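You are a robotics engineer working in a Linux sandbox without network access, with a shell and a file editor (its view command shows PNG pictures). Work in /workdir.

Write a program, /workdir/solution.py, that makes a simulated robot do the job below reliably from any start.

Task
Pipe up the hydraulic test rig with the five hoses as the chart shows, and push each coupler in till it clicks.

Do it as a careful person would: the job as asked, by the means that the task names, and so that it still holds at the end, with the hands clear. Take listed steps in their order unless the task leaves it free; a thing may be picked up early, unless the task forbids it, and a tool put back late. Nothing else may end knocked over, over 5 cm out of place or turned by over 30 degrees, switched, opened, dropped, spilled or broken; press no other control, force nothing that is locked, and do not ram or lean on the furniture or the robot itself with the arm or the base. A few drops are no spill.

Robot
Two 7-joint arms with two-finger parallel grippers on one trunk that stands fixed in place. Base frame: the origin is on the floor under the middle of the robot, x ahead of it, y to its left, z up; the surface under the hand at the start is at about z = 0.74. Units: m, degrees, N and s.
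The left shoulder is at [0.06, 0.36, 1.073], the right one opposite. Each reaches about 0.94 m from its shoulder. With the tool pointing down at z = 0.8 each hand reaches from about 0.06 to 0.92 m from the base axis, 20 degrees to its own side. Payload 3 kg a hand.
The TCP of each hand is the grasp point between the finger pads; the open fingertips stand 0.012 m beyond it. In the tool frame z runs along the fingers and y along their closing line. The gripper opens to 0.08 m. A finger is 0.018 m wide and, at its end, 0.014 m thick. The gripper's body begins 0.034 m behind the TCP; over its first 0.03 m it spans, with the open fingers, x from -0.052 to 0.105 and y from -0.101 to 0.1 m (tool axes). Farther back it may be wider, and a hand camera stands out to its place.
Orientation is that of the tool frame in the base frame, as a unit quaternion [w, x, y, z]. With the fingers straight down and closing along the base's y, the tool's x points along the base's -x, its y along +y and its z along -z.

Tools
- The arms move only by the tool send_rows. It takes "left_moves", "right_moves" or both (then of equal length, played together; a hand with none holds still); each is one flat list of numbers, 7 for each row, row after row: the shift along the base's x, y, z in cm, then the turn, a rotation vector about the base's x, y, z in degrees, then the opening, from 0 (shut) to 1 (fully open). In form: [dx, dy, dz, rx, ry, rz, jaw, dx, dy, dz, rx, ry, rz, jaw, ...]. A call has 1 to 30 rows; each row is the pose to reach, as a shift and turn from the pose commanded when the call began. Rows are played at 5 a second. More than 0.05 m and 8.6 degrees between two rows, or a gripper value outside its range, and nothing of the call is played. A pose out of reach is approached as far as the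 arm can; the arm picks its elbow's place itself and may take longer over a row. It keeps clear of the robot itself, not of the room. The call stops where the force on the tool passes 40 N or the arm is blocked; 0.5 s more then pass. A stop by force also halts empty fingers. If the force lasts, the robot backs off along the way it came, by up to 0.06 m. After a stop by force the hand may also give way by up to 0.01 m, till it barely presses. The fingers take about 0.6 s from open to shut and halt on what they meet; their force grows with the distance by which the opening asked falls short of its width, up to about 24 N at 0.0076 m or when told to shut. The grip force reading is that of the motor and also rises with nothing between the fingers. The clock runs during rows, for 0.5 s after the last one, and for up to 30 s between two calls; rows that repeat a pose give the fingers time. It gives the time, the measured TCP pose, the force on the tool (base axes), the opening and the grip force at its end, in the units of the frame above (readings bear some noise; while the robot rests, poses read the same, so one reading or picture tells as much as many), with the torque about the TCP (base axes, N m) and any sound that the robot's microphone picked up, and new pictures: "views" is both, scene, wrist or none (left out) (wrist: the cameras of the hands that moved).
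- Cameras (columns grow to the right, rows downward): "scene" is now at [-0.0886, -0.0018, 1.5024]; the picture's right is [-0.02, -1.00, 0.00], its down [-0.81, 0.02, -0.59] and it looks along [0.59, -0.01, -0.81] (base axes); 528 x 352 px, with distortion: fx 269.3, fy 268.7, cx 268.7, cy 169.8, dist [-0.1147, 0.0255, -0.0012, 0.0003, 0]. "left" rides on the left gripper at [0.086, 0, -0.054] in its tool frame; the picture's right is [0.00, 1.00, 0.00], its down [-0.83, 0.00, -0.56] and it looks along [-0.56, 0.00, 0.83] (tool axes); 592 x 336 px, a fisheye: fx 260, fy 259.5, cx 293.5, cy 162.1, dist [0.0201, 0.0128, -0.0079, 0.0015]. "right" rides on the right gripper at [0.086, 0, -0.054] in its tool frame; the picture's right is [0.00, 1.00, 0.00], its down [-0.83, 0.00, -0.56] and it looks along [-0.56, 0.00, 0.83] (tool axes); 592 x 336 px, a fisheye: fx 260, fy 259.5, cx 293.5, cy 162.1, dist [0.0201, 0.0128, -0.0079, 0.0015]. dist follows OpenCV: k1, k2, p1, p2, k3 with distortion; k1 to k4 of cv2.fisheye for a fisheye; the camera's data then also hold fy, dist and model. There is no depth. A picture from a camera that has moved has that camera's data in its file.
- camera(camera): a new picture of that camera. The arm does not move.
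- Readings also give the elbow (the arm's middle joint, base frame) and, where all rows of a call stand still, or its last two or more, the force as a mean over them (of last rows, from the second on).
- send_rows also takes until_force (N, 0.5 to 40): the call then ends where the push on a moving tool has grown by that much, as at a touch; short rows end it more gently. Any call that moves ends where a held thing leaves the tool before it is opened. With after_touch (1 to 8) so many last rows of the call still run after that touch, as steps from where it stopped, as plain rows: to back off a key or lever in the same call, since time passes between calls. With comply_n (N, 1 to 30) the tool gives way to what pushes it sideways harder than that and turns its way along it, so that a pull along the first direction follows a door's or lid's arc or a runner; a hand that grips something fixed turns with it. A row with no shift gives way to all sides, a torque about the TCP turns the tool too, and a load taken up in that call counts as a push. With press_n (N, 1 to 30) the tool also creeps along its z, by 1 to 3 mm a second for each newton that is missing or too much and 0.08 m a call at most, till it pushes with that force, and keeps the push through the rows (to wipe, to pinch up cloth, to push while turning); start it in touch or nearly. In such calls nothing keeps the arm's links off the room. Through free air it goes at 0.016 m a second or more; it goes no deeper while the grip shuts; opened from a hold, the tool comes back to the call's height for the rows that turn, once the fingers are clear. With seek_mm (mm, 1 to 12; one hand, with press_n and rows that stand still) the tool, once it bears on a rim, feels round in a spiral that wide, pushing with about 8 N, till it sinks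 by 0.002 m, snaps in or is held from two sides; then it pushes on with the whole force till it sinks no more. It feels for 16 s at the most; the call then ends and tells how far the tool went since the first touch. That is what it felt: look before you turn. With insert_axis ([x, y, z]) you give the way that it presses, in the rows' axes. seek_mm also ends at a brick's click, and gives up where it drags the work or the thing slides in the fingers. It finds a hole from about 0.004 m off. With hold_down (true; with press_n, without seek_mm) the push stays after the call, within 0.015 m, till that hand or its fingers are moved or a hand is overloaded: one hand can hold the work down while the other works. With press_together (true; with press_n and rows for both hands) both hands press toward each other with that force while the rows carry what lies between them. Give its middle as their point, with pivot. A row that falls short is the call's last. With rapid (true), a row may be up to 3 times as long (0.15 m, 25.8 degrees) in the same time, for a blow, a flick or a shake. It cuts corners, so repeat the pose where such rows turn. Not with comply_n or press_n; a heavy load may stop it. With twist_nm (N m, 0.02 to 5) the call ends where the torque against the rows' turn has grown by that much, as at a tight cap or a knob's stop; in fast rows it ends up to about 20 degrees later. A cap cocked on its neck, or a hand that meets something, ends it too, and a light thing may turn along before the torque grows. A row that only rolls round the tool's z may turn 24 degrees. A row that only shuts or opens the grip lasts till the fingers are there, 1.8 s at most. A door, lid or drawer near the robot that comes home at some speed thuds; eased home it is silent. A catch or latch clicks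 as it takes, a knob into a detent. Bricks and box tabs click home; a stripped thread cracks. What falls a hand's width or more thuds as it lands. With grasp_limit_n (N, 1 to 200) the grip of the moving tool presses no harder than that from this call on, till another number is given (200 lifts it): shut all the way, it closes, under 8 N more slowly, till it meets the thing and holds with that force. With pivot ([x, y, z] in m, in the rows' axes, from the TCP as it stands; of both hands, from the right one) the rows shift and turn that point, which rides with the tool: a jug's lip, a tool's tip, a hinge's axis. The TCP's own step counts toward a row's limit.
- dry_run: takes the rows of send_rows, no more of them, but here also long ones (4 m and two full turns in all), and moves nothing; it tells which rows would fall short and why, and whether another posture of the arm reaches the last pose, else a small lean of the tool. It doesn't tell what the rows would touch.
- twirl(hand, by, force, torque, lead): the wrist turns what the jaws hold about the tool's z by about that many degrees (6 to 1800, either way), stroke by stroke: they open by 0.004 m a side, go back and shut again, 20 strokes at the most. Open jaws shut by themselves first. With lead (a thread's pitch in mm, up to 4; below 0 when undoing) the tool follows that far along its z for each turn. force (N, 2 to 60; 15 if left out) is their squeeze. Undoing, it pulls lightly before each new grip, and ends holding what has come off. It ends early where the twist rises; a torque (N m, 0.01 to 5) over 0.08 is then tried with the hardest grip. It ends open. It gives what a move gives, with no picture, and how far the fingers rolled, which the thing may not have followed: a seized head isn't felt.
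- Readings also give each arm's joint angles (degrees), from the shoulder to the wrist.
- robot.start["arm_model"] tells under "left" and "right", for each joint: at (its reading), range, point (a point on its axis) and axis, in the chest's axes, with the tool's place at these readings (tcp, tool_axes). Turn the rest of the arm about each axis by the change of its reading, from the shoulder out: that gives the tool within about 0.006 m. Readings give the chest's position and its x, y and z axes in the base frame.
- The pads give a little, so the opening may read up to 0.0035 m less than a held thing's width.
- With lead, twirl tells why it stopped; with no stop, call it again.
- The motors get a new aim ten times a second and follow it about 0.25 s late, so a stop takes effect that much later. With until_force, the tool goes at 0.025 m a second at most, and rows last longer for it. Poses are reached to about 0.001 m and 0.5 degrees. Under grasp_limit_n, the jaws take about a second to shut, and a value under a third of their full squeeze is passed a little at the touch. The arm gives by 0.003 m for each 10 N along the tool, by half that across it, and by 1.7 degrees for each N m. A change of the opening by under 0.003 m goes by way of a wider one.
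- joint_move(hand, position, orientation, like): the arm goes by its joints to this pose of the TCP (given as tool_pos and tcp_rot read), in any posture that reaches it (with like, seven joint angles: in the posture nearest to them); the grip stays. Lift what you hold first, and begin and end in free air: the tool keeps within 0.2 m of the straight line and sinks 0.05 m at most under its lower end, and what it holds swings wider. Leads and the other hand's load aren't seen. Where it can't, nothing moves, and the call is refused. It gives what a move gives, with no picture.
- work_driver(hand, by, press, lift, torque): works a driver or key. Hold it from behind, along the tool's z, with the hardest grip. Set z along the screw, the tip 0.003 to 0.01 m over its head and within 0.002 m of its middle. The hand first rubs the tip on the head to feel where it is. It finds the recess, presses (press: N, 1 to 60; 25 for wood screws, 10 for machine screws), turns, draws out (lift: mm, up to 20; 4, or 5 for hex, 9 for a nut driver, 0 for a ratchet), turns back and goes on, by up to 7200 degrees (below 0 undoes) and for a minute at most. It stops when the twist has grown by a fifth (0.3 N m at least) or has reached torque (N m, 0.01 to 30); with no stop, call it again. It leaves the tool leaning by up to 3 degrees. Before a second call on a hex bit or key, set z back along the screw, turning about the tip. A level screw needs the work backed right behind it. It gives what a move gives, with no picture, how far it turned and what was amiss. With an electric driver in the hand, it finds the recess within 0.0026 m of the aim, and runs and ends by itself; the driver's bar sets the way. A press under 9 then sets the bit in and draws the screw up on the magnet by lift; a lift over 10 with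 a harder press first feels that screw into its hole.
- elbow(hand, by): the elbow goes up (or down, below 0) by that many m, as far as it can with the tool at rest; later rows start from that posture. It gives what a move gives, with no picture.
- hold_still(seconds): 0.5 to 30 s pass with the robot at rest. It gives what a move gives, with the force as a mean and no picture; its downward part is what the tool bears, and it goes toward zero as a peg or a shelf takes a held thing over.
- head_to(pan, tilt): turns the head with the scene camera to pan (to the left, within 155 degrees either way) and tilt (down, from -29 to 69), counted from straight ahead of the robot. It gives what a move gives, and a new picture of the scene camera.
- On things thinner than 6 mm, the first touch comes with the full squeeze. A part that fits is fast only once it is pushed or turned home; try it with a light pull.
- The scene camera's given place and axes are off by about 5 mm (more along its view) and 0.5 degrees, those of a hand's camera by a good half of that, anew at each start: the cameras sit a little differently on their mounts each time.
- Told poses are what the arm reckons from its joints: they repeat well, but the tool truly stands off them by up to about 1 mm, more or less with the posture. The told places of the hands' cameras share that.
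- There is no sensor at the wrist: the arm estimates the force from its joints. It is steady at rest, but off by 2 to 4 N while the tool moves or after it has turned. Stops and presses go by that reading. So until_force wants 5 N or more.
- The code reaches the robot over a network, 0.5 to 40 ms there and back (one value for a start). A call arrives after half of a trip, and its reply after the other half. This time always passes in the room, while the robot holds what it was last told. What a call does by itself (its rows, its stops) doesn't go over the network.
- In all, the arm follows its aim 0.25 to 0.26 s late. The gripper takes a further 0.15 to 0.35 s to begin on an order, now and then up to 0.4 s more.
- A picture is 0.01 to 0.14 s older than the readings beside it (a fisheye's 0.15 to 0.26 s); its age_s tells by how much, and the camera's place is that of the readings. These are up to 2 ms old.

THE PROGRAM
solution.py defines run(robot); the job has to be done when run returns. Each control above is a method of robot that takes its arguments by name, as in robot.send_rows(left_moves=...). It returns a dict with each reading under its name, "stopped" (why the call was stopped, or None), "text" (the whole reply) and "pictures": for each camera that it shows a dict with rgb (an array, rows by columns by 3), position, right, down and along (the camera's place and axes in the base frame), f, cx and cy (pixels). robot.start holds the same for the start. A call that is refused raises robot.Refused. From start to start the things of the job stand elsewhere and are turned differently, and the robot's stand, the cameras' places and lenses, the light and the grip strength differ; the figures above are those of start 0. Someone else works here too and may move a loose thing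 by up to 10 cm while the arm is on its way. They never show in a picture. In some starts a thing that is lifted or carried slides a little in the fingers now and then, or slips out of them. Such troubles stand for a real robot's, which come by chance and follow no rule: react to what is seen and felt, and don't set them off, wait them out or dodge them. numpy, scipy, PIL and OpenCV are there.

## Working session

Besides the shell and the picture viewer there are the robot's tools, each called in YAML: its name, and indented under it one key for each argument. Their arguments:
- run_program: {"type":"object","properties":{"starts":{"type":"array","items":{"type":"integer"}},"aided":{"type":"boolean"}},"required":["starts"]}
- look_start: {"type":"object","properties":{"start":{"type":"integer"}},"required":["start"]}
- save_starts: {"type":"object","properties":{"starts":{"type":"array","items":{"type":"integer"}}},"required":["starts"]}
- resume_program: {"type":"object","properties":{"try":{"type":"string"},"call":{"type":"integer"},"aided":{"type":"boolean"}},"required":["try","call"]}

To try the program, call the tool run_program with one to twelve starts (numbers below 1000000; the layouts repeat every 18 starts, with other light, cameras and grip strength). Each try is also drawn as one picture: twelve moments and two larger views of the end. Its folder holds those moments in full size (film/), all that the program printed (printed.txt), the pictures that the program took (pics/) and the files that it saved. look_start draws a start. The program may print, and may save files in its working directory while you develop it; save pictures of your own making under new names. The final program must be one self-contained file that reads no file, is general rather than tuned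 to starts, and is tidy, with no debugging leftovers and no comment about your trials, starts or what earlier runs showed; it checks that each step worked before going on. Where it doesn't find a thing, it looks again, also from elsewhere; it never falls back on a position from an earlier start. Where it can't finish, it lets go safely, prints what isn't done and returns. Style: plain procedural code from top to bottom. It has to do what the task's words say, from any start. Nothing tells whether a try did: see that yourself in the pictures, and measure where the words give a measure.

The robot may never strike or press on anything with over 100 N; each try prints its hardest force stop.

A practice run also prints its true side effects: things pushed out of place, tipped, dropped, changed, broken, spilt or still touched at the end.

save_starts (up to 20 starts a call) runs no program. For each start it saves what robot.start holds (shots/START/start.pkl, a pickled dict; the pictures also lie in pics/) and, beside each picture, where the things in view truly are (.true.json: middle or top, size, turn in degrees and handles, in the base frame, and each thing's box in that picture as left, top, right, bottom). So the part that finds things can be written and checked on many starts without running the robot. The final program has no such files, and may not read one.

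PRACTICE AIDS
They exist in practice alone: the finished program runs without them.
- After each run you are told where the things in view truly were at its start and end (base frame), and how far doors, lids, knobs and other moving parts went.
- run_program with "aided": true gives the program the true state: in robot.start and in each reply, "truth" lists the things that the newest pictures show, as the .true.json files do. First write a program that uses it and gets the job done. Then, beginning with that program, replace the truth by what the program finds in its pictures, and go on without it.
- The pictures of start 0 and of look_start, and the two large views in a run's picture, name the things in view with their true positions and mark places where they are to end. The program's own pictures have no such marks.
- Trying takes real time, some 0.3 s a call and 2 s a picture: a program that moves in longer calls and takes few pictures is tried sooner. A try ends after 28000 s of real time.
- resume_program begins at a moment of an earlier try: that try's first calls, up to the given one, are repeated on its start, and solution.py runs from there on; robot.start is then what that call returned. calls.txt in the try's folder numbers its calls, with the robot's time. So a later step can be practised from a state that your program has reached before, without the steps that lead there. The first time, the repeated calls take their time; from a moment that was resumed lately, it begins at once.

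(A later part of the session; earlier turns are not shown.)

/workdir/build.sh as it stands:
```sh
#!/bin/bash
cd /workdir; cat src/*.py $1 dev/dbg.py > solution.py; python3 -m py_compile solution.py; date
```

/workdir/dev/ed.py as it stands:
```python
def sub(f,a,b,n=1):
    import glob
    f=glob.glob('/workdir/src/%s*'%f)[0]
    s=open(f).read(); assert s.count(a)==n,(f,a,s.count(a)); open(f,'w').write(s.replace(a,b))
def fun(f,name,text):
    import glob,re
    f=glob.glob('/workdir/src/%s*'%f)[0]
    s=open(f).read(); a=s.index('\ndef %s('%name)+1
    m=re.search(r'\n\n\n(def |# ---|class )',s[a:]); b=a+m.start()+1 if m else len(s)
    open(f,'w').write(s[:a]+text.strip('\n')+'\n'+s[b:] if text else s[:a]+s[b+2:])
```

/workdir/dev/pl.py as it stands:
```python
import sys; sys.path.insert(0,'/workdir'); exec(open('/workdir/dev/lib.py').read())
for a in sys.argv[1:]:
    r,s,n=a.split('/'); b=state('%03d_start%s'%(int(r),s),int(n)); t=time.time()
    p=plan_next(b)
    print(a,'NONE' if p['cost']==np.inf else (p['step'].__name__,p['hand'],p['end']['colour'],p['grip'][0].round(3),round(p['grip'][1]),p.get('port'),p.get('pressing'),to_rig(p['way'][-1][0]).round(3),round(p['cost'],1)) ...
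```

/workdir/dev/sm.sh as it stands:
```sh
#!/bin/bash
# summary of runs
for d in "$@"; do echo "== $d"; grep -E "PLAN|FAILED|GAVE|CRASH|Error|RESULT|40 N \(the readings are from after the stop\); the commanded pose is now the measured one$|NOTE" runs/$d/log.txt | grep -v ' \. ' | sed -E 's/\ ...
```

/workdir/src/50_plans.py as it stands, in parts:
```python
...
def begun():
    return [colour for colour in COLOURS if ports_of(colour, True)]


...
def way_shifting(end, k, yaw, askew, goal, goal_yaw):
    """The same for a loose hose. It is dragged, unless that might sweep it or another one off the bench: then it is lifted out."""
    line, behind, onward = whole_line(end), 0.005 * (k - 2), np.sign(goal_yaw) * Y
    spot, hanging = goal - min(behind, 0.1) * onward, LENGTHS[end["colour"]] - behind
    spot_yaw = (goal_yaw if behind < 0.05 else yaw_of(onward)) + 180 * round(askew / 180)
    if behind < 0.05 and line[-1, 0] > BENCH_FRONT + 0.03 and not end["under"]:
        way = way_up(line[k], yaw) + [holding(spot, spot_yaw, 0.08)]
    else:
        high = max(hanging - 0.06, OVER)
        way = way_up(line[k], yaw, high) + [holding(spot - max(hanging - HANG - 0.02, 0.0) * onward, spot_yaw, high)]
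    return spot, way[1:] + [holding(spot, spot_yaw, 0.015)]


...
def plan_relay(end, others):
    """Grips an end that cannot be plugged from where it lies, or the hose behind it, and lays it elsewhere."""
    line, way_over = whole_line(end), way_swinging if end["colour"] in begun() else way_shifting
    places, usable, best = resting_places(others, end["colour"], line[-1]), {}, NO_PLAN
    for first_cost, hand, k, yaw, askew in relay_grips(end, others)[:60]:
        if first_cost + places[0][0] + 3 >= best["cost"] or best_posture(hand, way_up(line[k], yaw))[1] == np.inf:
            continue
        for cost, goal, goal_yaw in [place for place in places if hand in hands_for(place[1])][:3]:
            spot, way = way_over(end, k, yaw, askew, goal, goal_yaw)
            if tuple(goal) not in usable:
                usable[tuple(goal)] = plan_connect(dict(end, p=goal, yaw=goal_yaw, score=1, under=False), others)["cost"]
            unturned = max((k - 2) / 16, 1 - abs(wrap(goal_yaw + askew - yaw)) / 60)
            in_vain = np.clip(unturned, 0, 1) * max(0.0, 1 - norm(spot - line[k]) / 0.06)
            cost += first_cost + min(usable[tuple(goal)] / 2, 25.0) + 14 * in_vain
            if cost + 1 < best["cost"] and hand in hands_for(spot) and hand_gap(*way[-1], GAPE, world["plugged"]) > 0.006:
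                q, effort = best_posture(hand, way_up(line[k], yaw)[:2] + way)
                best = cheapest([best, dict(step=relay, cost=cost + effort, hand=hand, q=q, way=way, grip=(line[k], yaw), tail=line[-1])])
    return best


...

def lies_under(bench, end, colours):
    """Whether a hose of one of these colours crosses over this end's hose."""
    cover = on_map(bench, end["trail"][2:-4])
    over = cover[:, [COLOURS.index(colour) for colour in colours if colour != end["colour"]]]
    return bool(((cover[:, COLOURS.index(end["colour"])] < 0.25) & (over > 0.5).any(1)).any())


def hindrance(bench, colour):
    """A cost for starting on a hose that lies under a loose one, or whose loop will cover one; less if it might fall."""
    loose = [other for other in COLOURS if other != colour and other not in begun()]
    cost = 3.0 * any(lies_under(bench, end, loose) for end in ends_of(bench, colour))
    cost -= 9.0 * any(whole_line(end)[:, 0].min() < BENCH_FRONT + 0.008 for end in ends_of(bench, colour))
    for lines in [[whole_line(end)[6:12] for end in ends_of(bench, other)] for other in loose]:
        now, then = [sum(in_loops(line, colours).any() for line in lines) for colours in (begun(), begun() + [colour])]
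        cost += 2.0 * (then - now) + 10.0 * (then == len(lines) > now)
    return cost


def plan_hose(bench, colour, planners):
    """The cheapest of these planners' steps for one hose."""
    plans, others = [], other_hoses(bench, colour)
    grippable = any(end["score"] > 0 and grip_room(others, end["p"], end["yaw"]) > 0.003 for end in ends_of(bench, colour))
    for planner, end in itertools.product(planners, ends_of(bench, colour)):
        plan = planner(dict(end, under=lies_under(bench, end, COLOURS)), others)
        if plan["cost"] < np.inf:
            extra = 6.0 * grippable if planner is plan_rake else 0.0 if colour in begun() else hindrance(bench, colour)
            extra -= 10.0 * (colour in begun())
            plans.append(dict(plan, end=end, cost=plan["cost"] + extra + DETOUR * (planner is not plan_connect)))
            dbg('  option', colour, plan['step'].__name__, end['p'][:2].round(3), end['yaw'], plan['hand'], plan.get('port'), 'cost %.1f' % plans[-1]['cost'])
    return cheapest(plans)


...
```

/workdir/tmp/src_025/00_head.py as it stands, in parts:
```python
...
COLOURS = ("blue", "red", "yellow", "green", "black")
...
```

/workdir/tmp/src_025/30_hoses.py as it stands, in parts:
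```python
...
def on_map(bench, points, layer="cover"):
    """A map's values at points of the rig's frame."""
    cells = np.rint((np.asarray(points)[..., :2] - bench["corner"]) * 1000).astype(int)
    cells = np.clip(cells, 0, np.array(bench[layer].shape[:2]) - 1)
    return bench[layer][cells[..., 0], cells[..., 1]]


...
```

```bash
cd /workdir && cat > tmp/e.py <<'E'
exec(open('dev/ed.py').read())
fun('50','lies_under','''
def crossing_over(bench, end):
    """The colours of the hoses that cross over this end's hose."""
    cover = on_map(bench, end["trail"][2:-4])
    hidden = cover[cover[:, COLOURS.index(end["colour"])] < 0.25]
    return {colour for k, colour in enumerate(COLOURS) if (hidden[:, k] > 0.5).any()}
''')
sub('50','any(lies_under(bench, end, loose) for end','any(crossing_over(bench, end) & loose for end')
sub('50','loose = [other for other in COLOURS if other != colour and other not in begun()]','loose = set(COLOURS) - {colour, *begun()}')
sub('50','under=lies_under(bench, end, COLOURS)','under=crossing_over(bench, end)')
sub('50','under=False','under=set()')
sub('50','and not end["under"]:','and end["under"] <= set(begun()):')
E
python3 tmp/e.py; python3 dev/pl.py 22/30/61 24/48/28 24/48/39 25/62/36 23/44/36 25/60/42 | sed 's/array//g; s/np.float64//; s/None, //g; s/  */ /g'; ./build.sh
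```

```text
22/30/61 ('relay', 'right', 'black', ([-0.153, -0.354, 0.006]), 72, ([-0.159, -0.305, 0.029]), (33.8)) 5s
24/48/28 ('relay', 'left', 'green', ([-0.13 , 0.151, 0.006]), -64, ([-0.16 , 0.045, 0.029]), (13.9)) 16s
24/48/39 ('relay', 'right', 'green', ([-0.124, 0.193, 0.006]), 48, ([-0.16 , -0.115, 0.029]), (13.9)) 12s
25/62/36 ('relay', 'left', 'green', ([-0.06 , 0.434, 0.006]), 93, ([-0.186, -0.135, 0.029]), (10.7)) 7s
23/44/36 ('rake', 'left', 'red', ([-0.047, 0.047, 0.014]), 0, False, ([-0.145, 0.087, 0.014]), (10.6)) 7s
25/60/42 ('relay', 'left', 'green', ([-0.172, 0.261, 0.006]), 81, ([-0.186, -0.135, 0.029]), (9.7)) 5s
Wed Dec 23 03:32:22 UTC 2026
```

run_program:
  starts: [66,67,68,69,70,71,73,74,78,80,82,98]

```text
start 66: the program ran to its end; ended at 686 s after 336 calls; force stops 0; side effects: none; picture: runs/030_start66/film.png
truly, at the start (base frame, m): blue hose middle [0.32, 0.189, 0.744]; blue hose coupler middle [0.323, 0.339, 0.746], turned 52.0 degrees; blue hose coupler middle [0.317, 0.039, 0.746], turned 56.0 degrees; red hose middle [0.442, 0.122, 0.744]; red hose coupler middle [0.473, 0.258, 0.746], turned 14.0 degrees; red hose coupler middle [0.411, -0.015, 0.746], turned 125.0 degrees; yellow hose middle [0.484, -0.354, 0.744]; yellow hose coupler middle [0.45, -0.213, 0.746], turned 74.0 degrees; yellow hose coupler middle [0.518, -0.495, 0.746], turned 65.0 degrees; green hose middle [0.423, 0.158, 0.745]; green hose coupler middle [0.393, 0.31, 0.746], turned -176.0 degrees; green hose coupler middle [0.452, 0.006, 0.747], turned -58.0 degrees; black hose middle [0.414, -0.226, 0.744]; black hose coupler middle [0.468, -0.055, 0.746], turned 47.0 degrees; black hose coupler middle [0.359, -0.398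, 0.746], turned 78.0 degrees; box of drip pads middle [0.868, 0.283, 0.781], turned -91.0 degrees
truly, at the end (base frame, m): blue hose middle [0.43, 0.108, 0.779]; blue hose coupler middle [0.501, 0.03, 0.79], turned 90.0 degrees; blue hose coupler middle [0.501, 0.195, 0.79], turned -9.0 degrees; red hose middle [0.432, 0.053, 0.776]; red hose coupler middle [0.501, -0.007, 0.79], turned 58.0 degrees; red hose coupler middle [0.501, 0.125, 0.79], turned -95.0 degrees; yellow hose middle [0.433, -0.127, 0.779]; yellow hose coupler middle [0.5, -0.044, 0.79], turned -90.0 degrees; yellow hose coupler middle [0.5, -0.195, 0.79], turned -89.0 degrees; green hose middle [0.436, -0.172, 0.78]; green hose coupler middle [0.501, -0.265, 0.79], turned 90.0 degrees; green hose coupler middle [0.501, -0.081, 0.79], turned 90.0 degrees; black hose middle [0.439, -0.245, 0.781]; black hose coupler middle [0.5, -0.37, 0.789], turned 71.0 degrees; black hose coupler middle [0.501, -0.118, 0.79], turned 90.0 degrees; hose chart middle [0.748, -0.044, 0.873], turned -90.0 degrees
All ten couplers are in.

start 67: the program ran to its end; ended at 464 s after 268 calls; force stops 0; side effects: none; picture: runs/030_start67/film.png
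truly, at the start (base frame, m): blue hose middle [0.501, 0.183, 0.744]; blue hose coupler middle [0.499, 0.333, 0.746], turned 54.0 degrees; blue hose coupler middle [0.504, 0.033, 0.746], turned 58.0 degrees; red hose middle [0.647, 0.183, 0.744]; red hose coupler middle [0.619, 0.32, 0.746], turned 55.0 degrees; red hose coupler middle [0.674, 0.046, 0.746], turned 68.0 degrees; yellow hose middle [0.675, -0.285, 0.744]; yellow hose coupler middle [0.642, -0.143, 0.746], turned 73.0 degrees; yellow hose coupler middle [0.707, -0.426, 0.746], turned 64.0 degrees; green hose middle [0.533, 0.055, 0.744]; green hose coupler middle [0.591, 0.199, 0.746], turned 26.0 degrees; green hose coupler middle [0.476, -0.089, 0.746], turned 64.0 degrees; black hose middle [0.513, -0.252, 0.744]; black hose coupler middle [0.554, -0.077, 0.746], turned 49.0 degrees; black hose coupler middle [0.47, -0.427, 0.746], turned 82.0 degrees
truly, at the end (base frame, m): blue hose middle [0.632, 0.155, 0.779]; blue hose coupler middle [0.701, 0.08, 0.79], turned 161.0 degrees; blue hose coupler middle [0.701, 0.245, 0.79], turned -36.0 degrees; red hose middle [0.632, 0.103, 0.776]; red hose coupler middle [0.701, 0.175, 0.79], turned 9.0 degrees; red hose coupler middle [0.7, 0.043, 0.79], turned -38.0 degrees; yellow hose middle [0.632, -0.078, 0.781]; yellow hose coupler middle [0.701, 0.006, 0.79], turned -162.0 degrees; yellow hose coupler middle [0.7, -0.145, 0.79], turned 11.0 degrees; green hose middle [0.631, -0.127, 0.779]; green hose coupler middle [0.701, -0.031, 0.79], turned -126.0 degrees; green hose coupler middle [0.7, -0.215, 0.79], turned -11.0 degrees; black hose middle [0.633, -0.195, 0.777]; black hose coupler middle [0.7, -0.068, 0.79], turned 176.0 degrees;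 black hose coupler middle [0.701, -0.32, 0.79], turned -89.0 degrees; hose chart middle [0.978, -0.052, 0.873], turned -84.0 degrees
All ten couplers are in.

start 68: the program ran to its end; ended at 839 s after 390 calls; force stops 1, the hardest at 40 N; side effects: none; picture: runs/030_start68/film.png
truly, at the start (base frame, m): blue hose middle [0.428, 0.192, 0.744]; blue hose coupler middle [0.407, 0.341, 0.746], turned 118.0 degrees; blue hose coupler middle [0.434, 0.041, 0.746], turned 108.0 degrees; red hose middle [0.548, 0.157, 0.744]; red hose coupler middle [0.586, 0.29, 0.746], turned 10.0 degrees; red hose coupler middle [0.526, 0.016, 0.746], turned 92.0 degrees; yellow hose middle [0.465, -0.254, 0.744]; yellow hose coupler middle [0.471, -0.109, 0.746], turned 38.0 degrees; yellow hose coupler middle [0.46, -0.399, 0.746], turned 25.0 degrees; green hose middle [0.404, -0.003, 0.744]; green hose coupler middle [0.36, 0.144, 0.746], turned 95.0 degrees; green hose coupler middle [0.424, -0.157, 0.746], turned 81.0 degrees; black hose middle [0.484, -0.425, 0.744]; black hose coupler middle [0.448, -0.249, 0.746], turned 95.0 degrees; black hose coupler middle [0.512, -0.603, 0.746], turned 106.0 degrees
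truly, at the end (base frame, m): blue hose middle [0.482, 0.106, 0.776]; blue hose coupler middle [0.55, 0.195, 0.79], turned -88.0 degrees; blue hose coupler middle [0.55, 0.03, 0.79], turned 19.0 degrees; red hose middle [0.503, 0.065, 0.778]; red hose coupler middle [0.551, -0.007, 0.79], turned 93.0 degrees; red hose coupler middle [0.55, 0.125, 0.79], turned -38.0 degrees; yellow hose middle [0.481, -0.126, 0.785]; yellow hose coupler middle [0.55, -0.195, 0.79], turned 93.0 degrees; yellow hose coupler middle [0.551, -0.044, 0.79], turned 89.0 degrees; green hose middle [0.483, -0.174, 0.779]; green hose coupler middle [0.551, -0.081, 0.79], turned -90.0 degrees; green hose coupler middle [0.551, -0.265, 0.79], turned -90.0 degrees; black hose middle [0.483, -0.247, 0.782]; black hose coupler middle [0.551, -0.118, 0.791], turned -91.0 degrees; black hose coupler middle [0.55, -0.37, 0.79], turned -88.0 degrees; hose chart middle [0.861, -0.13, 0.873], turned -89.0 degrees
Trying anew: the right hand: stopped in row 9 (right hand): the held thing left the tool
Trying anew: the fingers missed the red hose
Trying anew: the fingers missed the red hose
Trying anew: the left hand: stopped in row 14 (left hand): the held thing left the tool
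All ten couplers are in.

start 69: the program ran to its end; ended at 571 s after 305 calls; force stops 0; side effects: none; picture: runs/030_start69/film.png
truly, at the start (base frame, m): blue hose middle [0.399, 0.357, 0.744]; blue hose coupler middle [0.417, 0.505, 0.746], turned 47.0 degrees; blue hose coupler middle [0.382, 0.208, 0.746], turned 51.0 degrees; red hose middle [0.518, 0.315, 0.744]; red hose coupler middle [0.542, 0.453, 0.746], turned 33.0 degrees; red hose coupler middle [0.495, 0.177, 0.746], turned 47.0 degrees; yellow hose middle [0.445, -0.139, 0.744]; yellow hose coupler middle [0.46, 0.005, 0.746], turned 55.0 degrees; yellow hose coupler middle [0.431, -0.283, 0.746], turned 45.0 degrees; green hose middle [0.522, 0.145, 0.744]; green hose coupler middle [0.526, 0.299, 0.746], turned 47.0 degrees; green hose coupler middle [0.518, -0.01, 0.746], turned 84.0 degrees; black hose middle [0.385, -0.088, 0.744]; black hose coupler middle [0.393, 0.092, 0.746], turned 60.0 degrees; black hose coupler middle [0.378, -0.268, 0.746], turned 93.0 degrees
truly, at the end (base frame, m): blue hose middle [0.479, 0.257, 0.779]; blue hose coupler middle [0.549, 0.345, 0.79], turned 135.0 degrees; blue hose coupler middle [0.55, 0.18, 0.79], turned -115.0 degrees; red hose middle [0.481, 0.203, 0.777]; red hose coupler middle [0.55, 0.143, 0.79], turned 1.0 degrees; red hose coupler middle [0.55, 0.275, 0.79], turned 113.0 degrees; yellow hose middle [0.483, 0.022, 0.779]; yellow hose coupler middle [0.551, 0.106, 0.79], turned -92.0 degrees; yellow hose coupler middle [0.551, -0.045, 0.79], turned -97.0 degrees; green hose middle [0.48, -0.023, 0.784]; green hose coupler middle [0.55, -0.115, 0.791], turned -89.0 degrees; green hose coupler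 middle [0.551, 0.069, 0.79], turned -90.0 degrees; black hose middle [0.482, -0.096, 0.78]; black hose coupler middle [0.55, -0.22, 0.79], turned 90.0 degrees; black hose coupler middle [0.551, 0.032, 0.79], turned 89.0 degrees
All ten couplers are in.

start 70: the program ran to its end; ended at 552 s after 297 calls; force stops 0; side effects: none; picture: runs/030_start70/film.png
truly, at the start (base frame, m): blue hose middle [0.334, 0.054, 0.744]; blue hose coupler middle [0.345, 0.203, 0.746], turned 49.0 degrees; blue hose coupler middle [0.324, -0.096, 0.746], turned 53.0 degrees; red hose middle [0.484, 0.236, 0.744]; red hose coupler middle [0.487, 0.376, 0.746], turned 42.0 degrees; red hose coupler middle [0.48, 0.096, 0.746], turned 55.0 degrees; yellow hose middle [0.487, -0.199, 0.744]; yellow hose coupler middle [0.482, -0.054, 0.746], turned 63.0 degrees; yellow hose coupler middle [0.493, -0.343, 0.746], turned 53.0 degrees; green hose middle [0.438, 0.162, 0.744]; green hose coupler middle [0.412, 0.315, 0.746], turned 58.0 degrees; green hose coupler middle [0.464, 0.009, 0.746], turned 95.0 degrees; black hose middle [0.431, -0.215, 0.744]; black hose coupler middle [0.405, -0.037, 0.746], turned 70.0 degrees; black hose coupler middle [0.456, -0.393, 0.746], turned 104.0 degrees; hose chart middle [0.821, -0.113, 0.873], turned -98.0 degrees
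truly, at the end (base frame, m): blue hose middle [0.481, 0.157, 0.776]; blue hose coupler middle [0.551, 0.08, 0.79], turned -83.0 degrees; blue hose coupler middle [0.55, 0.245, 0.79], turned 101.0 degrees; red hose middle [0.481, 0.104, 0.777]; red hose coupler middle [0.551, 0.175, 0.79], turned -88.0 degrees; red hose coupler middle [0.55, 0.043, 0.79], turned -90.0 degrees; yellow hose middle [0.482, -0.077, 0.779]; yellow hose coupler middle [0.551, -0.145, 0.79], turned 132.0 degrees; yellow hose coupler middle [0.551, 0.006, 0.79], turned 9.0 degrees; green hose middle [0.482, -0.129, 0.781]; green hose coupler middle [0.55, -0.031, 0.79], turned -131.0 degrees; green hose coupler middle [0.55, -0.215, 0.79], turned -23.0 degrees; black hose middle [0.483, -0.195, 0.777]; black hose coupler middle [0.551, -0.32, 0.79], turned 89.0 degrees; black hose coupler middle [0.55, -0.068, 0.789], turned 90.0 degrees; hose chart middle [0.821, -0.113, 0.873], turned -98.0 degrees
All ten couplers are in.

start 71: the program ran to its end; ended at 597 s after 309 calls; force stops 0; side effects: none; picture: runs/030_start71/film.png
truly, at the start (base frame, m): blue hose middle [0.479, 0.172, 0.744]; blue hose coupler middle [0.477, 0.322, 0.746], turned 54.0 degrees; blue hose coupler middle [0.481, 0.022, 0.746], turned 58.0 degrees; red hose middle [0.635, 0.069, 0.744]; red hose coupler middle [0.614, 0.208, 0.746], turned 52.0 degrees; red hose coupler middle [0.665, -0.068, 0.746], turned 103.0 degrees; yellow hose middle [0.6, -0.149, 0.744]; yellow hose coupler middle [0.609, -0.004, 0.746], turned 38.0 degrees; yellow hose coupler middle [0.591, -0.293, 0.746], turned 61.0 degrees; green hose middle [0.601, 0.163, 0.744]; green hose coupler middle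 [0.547, 0.309, 0.746], turned 100.0 degrees; green hose coupler middle [0.659, 0.019, 0.747], turned -61.0 degrees; black hose middle [0.616, -0.212, 0.745]; black hose coupler middle [0.57, -0.038, 0.746], turned -10.0 degrees; black hose coupler middle [0.664, -0.386, 0.746], turned 175.0 degrees
truly, at the end (base frame, m): blue hose middle [0.63, 0.158, 0.779]; blue hose coupler middle [0.701, 0.08, 0.79], turned 88.0 degrees; blue hose coupler middle [0.7, 0.245, 0.79], turned 108.0 degrees; red hose middle [0.631, 0.104, 0.78]; red hose coupler middle [0.701, 0.043, 0.79], turned 90.0 degrees; red hose coupler middle [0.701, 0.175, 0.79], turned 69.0 degrees; yellow hose middle [0.631, -0.075, 0.778]; yellow hose coupler middle [0.701, -0.145, 0.79], turned -93.0 degrees; yellow hose coupler middle [0.7, 0.006, 0.79], turned 143.0 degrees; green hose middle [0.631, -0.125, 0.78]; green hose coupler middle [0.701, -0.215, 0.79], turned 90.0 degrees; green hose coupler middle [0.701, -0.031, 0.79], turned 90.0 degrees; black hose middle [0.635, -0.198, 0.775]; black hose coupler middle [0.7, -0.068, 0.79], turned -90.0 degrees; black hose coupler middle [0.701, -0.32, 0.79], turned -90.0 degrees; hose chart middle [0.966, -0.111, 0.873], turned -95.0 degrees
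All ten couplers are in.

start 73: the program ran to its end; ended at 520 s after 299 calls; force stops 0; side effects: none; picture: runs/030_start73/film.png
truly, at the start (base frame, m): blue hose middle [0.415, 0.152, 0.744]; blue hose coupler middle [0.438, 0.3, 0.746], turned 44.0 degrees; blue hose coupler middle [0.393, 0.004, 0.746], turned 49.0 degrees; red hose middle [0.616, 0.316, 0.747]; red hose coupler middle [0.675, 0.444, 0.746], turned 5.0 degrees; red hose coupler middle [0.577, 0.182, 0.746], turned 119.0 degrees; yellow hose middle [0.509, -0.212, 0.745]; yellow hose coupler middle [0.431, -0.093, 0.746], turned 18.0 degrees; yellow hose coupler middle [0.556, -0.349, 0.746], turned 169.0 degrees; green hose middle [0.538, 0.246, 0.744]; green hose coupler middle [0.53, 0.4, 0.746], turned 51.0 degrees; green hose coupler middle [0.546, 0.091, 0.746], turned 89.0 degrees; black hose middle [0.493, -0.168, 0.744]; black hose coupler middle [0.503, 0.011, 0.746], turned 67.0 degrees; black hose coupler middle [0.48, -0.348, 0.746], turned 82.0 degrees
truly, at the end (base frame, m): blue hose middle [0.53, 0.208, 0.777]; blue hose coupler middle [0.6, 0.13, 0.79], turned 87.0 degrees; blue hose coupler middle [0.601, 0.295, 0.79], turned 97.0 degrees; red hose middle [0.53, 0.159, 0.778]; red hose coupler middle [0.6, 0.225, 0.79], turned -83.0 degrees; red hose coupler middle [0.6, 0.093, 0.79], turned -88.0 degrees; yellow hose middle [0.533, -0.028, 0.777]; yellow hose coupler middle [0.6, -0.095, 0.79], turned -91.0 degrees; yellow hose coupler middle [0.601, 0.056, 0.79], turned -72.0 degrees; green hose middle [0.532, -0.08, 0.781]; green hose coupler middle [0.601, -0.165, 0.79], turned -90.0 degrees; green hose coupler middle [0.601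, 0.019, 0.79], turned 126.0 degrees; black hose middle [0.533, -0.147, 0.78]; black hose coupler middle [0.601, -0.018, 0.79], turned -90.0 degrees; black hose coupler middle [0.601, -0.27, 0.79], turned -85.0 degrees
All ten couplers are in.

start 74: the program ran to its end; ended at 551 s after 305 calls; force stops 0; side effects: none; picture: runs/030_start74/film.png
truly, at the start (base frame, m): blue hose middle [0.435, 0.142, 0.744]; blue hose coupler middle [0.455, 0.291, 0.746], turned 41.0 degrees; blue hose coupler middle [0.424, -0.006, 0.746], turned 60.0 degrees; red hose middle [0.616, 0.225, 0.744]; red hose coupler middle [0.623, 0.365, 0.746], turned 40.0 degrees; red hose coupler middle [0.609, 0.085, 0.746], turned 53.0 degrees; yellow hose middle [0.479, -0.058, 0.744]; yellow hose coupler middle [0.449, 0.084, 0.746], turned 89.0 degrees; yellow hose coupler middle [0.523, -0.196, 0.746], turned 120.0 degrees; green hose middle [0.604, 0.348, 0.744]; green hose coupler middle [0.615, 0.503, 0.746], turned 44.0 degrees; green hose coupler middle [0.593, 0.193, 0.746], turned 82.0 degrees; black hose middle [0.576, -0.119, 0.744]; black hose coupler middle [0.54, 0.057, 0.746], turned 73.0 degrees; black hose coupler middle [0.611, -0.296, 0.746], turned 107.0 degrees
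truly, at the end (base frame, m): blue hose middle [0.58, 0.256, 0.778]; blue hose coupler middle [0.65, 0.18, 0.79], turned -86.0 degrees; blue hose coupler middle [0.65, 0.344, 0.79], turned 81.0 degrees; red hose middle [0.58, 0.203, 0.781]; red hose coupler middle [0.65, 0.143, 0.79], turned 90.0 degrees; red hose coupler middle [0.65, 0.275, 0.79], turned 126.0 degrees; yellow hose middle [0.582, 0.022, 0.781]; yellow hose coupler middle [0.651, 0.106, 0.79], turned -115.0 degrees; yellow hose coupler middle [0.651, -0.045, 0.79], turned 83.0 degrees; green hose middle [0.582, -0.03, 0.783]; green hose coupler middle [0.65, -0.115, 0.79], turned 167.0 degrees; green hose coupler middle [0.651, 0.069, 0.791], turned 32.0 degrees; black hose middle [0.583, -0.095, 0.777]; black hose coupler middle [0.65, 0.032, 0.79], turned -92.0 degrees; black hose coupler middle [0.65, -0.22, 0.79], turned -89.0 degrees; hose chart middle [0.942, 0.002, 0.873], turned -87.0 degrees
Trying anew: the left hand: stopped in row 11 (left hand): the held thing left the tool
All ten couplers are in.

start 78: the program ran to its end; ended at 470 s after 269 calls; force stops 0; side effects: none; picture: runs/030_start78/film.png
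truly, at the start (base frame, m): blue hose middle [0.415, 0.248, 0.744]; blue hose coupler middle [0.414, 0.398, 0.746], turned 54.0 degrees; blue hose coupler middle [0.417, 0.098, 0.746], turned 58.0 degrees; red hose middle [0.647, 0.291, 0.746]; red hose coupler middle [0.71, 0.417, 0.746], turned -31.0 degrees; red hose coupler middle [0.607, 0.157, 0.746], turned 125.0 degrees; yellow hose middle [0.559, -0.122, 0.744]; yellow hose coupler middle [0.608, 0.014, 0.746], turned 41.0 degrees; yellow hose coupler middle [0.509, -0.258, 0.746], turned 31.0 degrees; green hose middle [0.507, 0.219, 0.744]; green hose coupler middle [0.486, 0.373, 0.746], turned 56.0 degrees; green hose coupler middle [0.529, 0.066, 0.746], turned 94.0 degrees; black hose middle [0.466, -0.232, 0.744]; black hose coupler middle [0.433, -0.055, 0.746], turned 72.0 degrees; black hose coupler middle [0.498, -0.409, 0.746], turned 106.0 degrees
truly, at the end (base frame, m): blue hose middle [0.581, 0.208, 0.776]; blue hose coupler middle [0.651, 0.13, 0.79], turned 87.0 degrees; blue hose coupler middle [0.651, 0.295, 0.79], turned 101.0 degrees; red hose middle [0.579, 0.159, 0.786]; red hose coupler middle [0.65, 0.225, 0.789], turned 91.0 degrees; red hose coupler middle [0.651, 0.093, 0.79], turned 90.0 degrees; yellow hose middle [0.582, -0.027, 0.779]; yellow hose coupler middle [0.651, 0.056, 0.79], turned 152.0 degrees; yellow hose coupler middle [0.65, -0.095, 0.79], turned -11.0 degrees; green hose middle [0.583, -0.079, 0.777]; green hose coupler middle [0.65, 0.019, 0.79], turned -44.0 degrees; green hose coupler middle [0.65, -0.165, 0.79], turned 100.0 degrees; black hose middle [0.583, -0.147, 0.78]; black hose coupler middle [0.65, -0.018, 0.79], turned -90.0 degrees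; black hose coupler middle [0.65, -0.27, 0.79], turned -89.0 degrees; hose chart middle [0.908, -0.11, 0.873], turned -96.0 degrees
All ten couplers are in.

start 80: the program ran to its end; ended at 556 s after 311 calls; force stops 0; side effects: none; picture: runs/030_start80/film.png
truly, at the start (base frame, m): blue hose middle [0.362, 0.321, 0.744]; blue hose coupler middle [0.361, 0.471, 0.746], turned 53.0 degrees; blue hose coupler middle [0.363, 0.171, 0.746], turned 58.0 degrees; red hose middle [0.501, 0.283, 0.744]; red hose coupler middle [0.505, 0.423, 0.746], turned -41.0 degrees; red hose coupler middle [0.496, 0.143, 0.746], turned 44.0 degrees; yellow hose middle [0.479, -0.176, 0.744]; yellow hose coupler middle [0.475, -0.031, 0.746], turned 62.0 degrees; yellow hose coupler middle [0.483, -0.321, 0.746], turned 53.0 degrees; green hose middle [0.507, 0.383, 0.744]; green hose coupler middle [0.502, 0.538, 0.746], turned 65.0 degrees; green hose coupler middle [0.513, 0.229, 0.747], turned -84.0 degrees; black hose middle [0.37, -0.072, 0.744]; black hose coupler middle [0.347, 0.106, 0.746], turned 69.0 degrees; black hose coupler middle [0.393, -0.251, 0.746], turned 103.0 degrees
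truly, at the end (base frame, m): blue hose middle [0.48, 0.259, 0.778]; blue hose coupler middle [0.55, 0.18, 0.79], turned 90.0 degrees; blue hose coupler middle [0.551, 0.345, 0.79], turned -90.0 degrees; red hose middle [0.482, 0.218, 0.784]; red hose coupler middle [0.55, 0.143, 0.79], turned -90.0 degrees; red hose coupler middle [0.55, 0.275, 0.79], turned -88.0 degrees; yellow hose middle [0.484, 0.021, 0.777]; yellow hose coupler middle [0.551, 0.106, 0.79], turned 93.0 degrees; yellow hose coupler middle [0.55, -0.045, 0.79], turned 87.0 degrees; green hose middle [0.482, -0.029, 0.78]; green hose coupler middle [0.551, 0.069, 0.79], turned -92.0 degrees; green hose coupler middle [0.55, -0.115, 0.79], turned -63.0 degrees; black hose middle [0.484, -0.097, 0.775]; black hose coupler middle [0.55, -0.22, 0.79], turned 91.0 degrees; black hose coupler middle [0.551, 0.032, 0.79], turned 90.0 degrees; hose chart middle [0.821, -0.03, 0.873], turned -86.0 degrees
Trying anew: the left hand: stopped in row 13 (left hand): the held thing left the tool
All ten couplers are in.

start 82: the program ran to its end; ended at 563 s after 307 calls; force stops 0; side effects: none; picture: runs/030_start82/film.png
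truly, at the start (base frame, m): blue hose middle [0.439, 0.352, 0.744]; blue hose coupler middle [0.446, 0.502, 0.746], turned 51.0 degrees; blue hose coupler middle [0.432, 0.202, 0.746], turned 55.0 degrees; red hose middle [0.555, 0.224, 0.744]; red hose coupler middle [0.535, 0.363, 0.746], turned 51.0 degrees; red hose coupler middle [0.575, 0.086, 0.746], turned 65.0 degrees; yellow hose middle [0.604, -0.214, 0.744]; yellow hose coupler middle [0.577, -0.071, 0.746], turned 71.0 degrees; yellow hose coupler middle [0.632, -0.356, 0.746], turned 62.0 degrees; green hose middle [0.58, 0.374, 0.744]; green hose coupler middle [0.586, 0.529, 0.746], turned 46.0 degrees; green hose coupler middle [0.573, 0.219, 0.746], turned 83.0 degrees; black hose middle [0.426, -0.016, 0.744]; black hose coupler middle [0.372, 0.155, 0.746], turned 79.0 degrees; black hose coupler middle [0.479, -0.188, 0.746], turned 113.0 degrees; hose chart middle [0.886, 0.018, 0.873], turned -98.0 degrees
truly, at the end (base frame, m): blue hose middle [0.531, 0.257, 0.777]; blue hose coupler middle [0.6, 0.345, 0.79], turned 76.0 degrees; blue hose coupler middle [0.6, 0.18, 0.79], turned -116.0 degrees; red hose middle [0.531, 0.202, 0.779]; red hose coupler middle [0.601, 0.143, 0.79], turned -88.0 degrees; red hose coupler middle [0.6, 0.275, 0.79], turned 126.0 degrees; yellow hose middle [0.533, 0.022, 0.778]; yellow hose coupler middle [0.601, 0.106, 0.79], turned -115.0 degrees; yellow hose coupler middle [0.6, -0.045, 0.79], turned 27.0 degrees; green hose middle [0.533, -0.029, 0.777]; green hose coupler middle [0.601, -0.115, 0.79], turned -163.0 degrees; green hose coupler middle [0.601, 0.069, 0.79], turned -156.0 degrees; black hose middle [0.534, -0.097, 0.775]; black hose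 coupler middle [0.6, -0.22, 0.79], turned 89.0 degrees; black hose coupler middle [0.601, 0.032, 0.79], turned 90.0 degrees; hose chart middle [0.886, 0.018, 0.873], turned -98.0 degrees
All ten couplers are in.

start 98: the program ran to its end; ended at 569 s after 306 calls; force stops 0; side effects: none; picture: runs/030_start98/film.png
truly, at the start (base frame, m): blue hose middle [0.362, 0.321, 0.744]; blue hose coupler middle [0.361, 0.471, 0.746], turned 53.0 degrees; blue hose coupler middle [0.363, 0.171, 0.746], turned 58.0 degrees; red hose middle [0.501, 0.283, 0.744]; red hose coupler middle [0.505, 0.423, 0.746], turned -41.0 degrees; red hose coupler middle [0.496, 0.143, 0.746], turned 44.0 degrees; yellow hose middle [0.479, -0.176, 0.744]; yellow hose coupler middle [0.475, -0.031, 0.746], turned 62.0 degrees; yellow hose coupler middle [0.483, -0.321, 0.746], turned 53.0 degrees; green hose middle [0.507, 0.383, 0.744]; green hose coupler middle [0.502, 0.538, 0.746], turned 65.0 degrees; green hose coupler middle [0.513, 0.229, 0.747], turned -84.0 degrees; black hose middle [0.37, -0.072, 0.744]; black hose coupler middle [0.347, 0.106, 0.746], turned 69.0 degrees; black hose coupler middle [0.393, -0.251, 0.746], turned 103.0 degrees; hose chart middle [0.821, -0.03, 0.873], turned -86.0 degrees
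truly, at the end (base frame, m): blue hose middle [0.481, 0.257, 0.777]; blue hose coupler middle [0.551, 0.18, 0.79], turned -100.0 degrees; blue hose coupler middle [0.551, 0.345, 0.79], turned 28.0 degrees; red hose middle [0.481, 0.204, 0.778]; red hose coupler middle [0.551, 0.143, 0.79], turned 90.0 degrees; red hose coupler middle [0.55, 0.275, 0.79], turned 1.0 degrees; yellow hose middle [0.482, 0.023, 0.779]; yellow hose coupler middle [0.551, 0.106, 0.79], turned -90.0 degrees; yellow hose coupler middle [0.55, -0.045, 0.79], turned -88.0 degrees; green hose middle [0.483, -0.031, 0.781]; green hose coupler middle [0.55, -0.115, 0.791], turned -93.0 degrees; green hose coupler middle [0.551, 0.069, 0.79], turned 5.0 degrees; black hose middle [0.486, -0.098, 0.773]; black hose coupler middle [0.55, -0.22, 0.79], turned 91.0 degrees; black hose coupler middle [0.551, 0.032, 0.79], turned 90.0 degrees; hose chart middle [0.821, -0.03, 0.873], turned -86.0 degrees
All ten couplers are in.
```

```bash
cd /workdir && ls && wc -l src/* && cat build.sh && cat dev/s2.sh && cat dev/dbg.py
```

```text
__pycache__
build.sh
dev
pics
runs
shots
solution.py
src
start0
tmp
tools_mont.py
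v.py
vp.py
   76 src/00_head.py
  116 src/10_geometry.py
  141 src/20_rig.py
  194 src/30_hoses.py
  102 src/35_coupler.py
  236 src/40_arms.py
  326 src/50_plans.py
  306 src/60_steps.py
 1497 total
#!/bin/bash
cd /workdir; cat src/*.py $1 dev/dbg.py > solution.py; python3 -m py_compile solution.py; date
#!/bin/bash
# short summary: leaves out plain second plugs and empty tail looks
cd /workdir; dev/sm.sh $(cd runs; ls -d $@) | grep -vE "cost -[89]\.[0-9]$|tail None" | sed -E 's/connect/con/; s/NOTE tail/  t/; s/^\[[0-9]+ (c[0-9]+)\]/\1/; s/[][]//g; s/  */ /g; s/ far \([^)]*\)//; s/ cost//; s/ right/ R/; s/ left/ L/; s/; the comm.*//'


# ---- development only
import pickle as _pk, time as _time, traceback as _tb
_n = [0]
def dbg(*a):
    with open('log.txt', 'a') as f:
        print('[%.0f c%d]' % (world.get('_t', 0), world.get('_calls', 0)), *a, file=f)
def dbg_save(tag, view, hand, **more):
    _n[0] += 1
    w = {k: v for k, v in world.items() if k not in ('robot', 'views', 'map')}
    _pk.dump(dict(view=dict(view, rgb=view['rgb'].astype(np.uint8)), hand=hand, world=w, **more), open('%03d_%s.pkl' % (_n[0], tag), 'wb'))
    dbg('pic', _n[0], tag, hand)
class Rec:
    def __init__(s, r): s.r = r; s.start = r.start; s.Refused = r.Refused
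    def __getattr__(s, name):
        def call(**k):
            r = getattr(s.r, name)(**k)
            world['_t'] = r.get('time_s', world.get('_t', 0)); world['_calls'] = world.get('_calls', 0) + 1
            if 'truth' in r: world['_truth'] = r['truth']
            if name in ('send_rows', 'joint_move'):
                h = k.get('hand') or ('left' if 'left_moves' in k else 'right')
                extra = [l for l in r['text'].split('\n') if not l.startswith(('left_', 'right_', 'chest', 'head p', 'time_s', 'left joints', 'right joints', 'stop'))]
                p = (1000 * to_rig(r[h + '_tool_pos'])).round(1).tolist() if 'rig_p' in world else r[h + '_tool_pos']
                dbg('   .', name[:5], h[0], p, 'F', r[h + '_force'], 'w', r[h + '_grip_width'], r[h + '_gripper_force'], 'q', *np.round(r[h + '_joint angles']).astype(int).tolist(), ('STOP ' + r['stopped'][:150]) if r['stopped'] else '', *extra)
            return r
        return call
np.set_printoptions(suppress=True, linewidth=200)
_run = run
def run(robot):
    try:
        _run(Rec(robot))
    except Exception:
        dbg('CRASH', _tb.format_exc())
```

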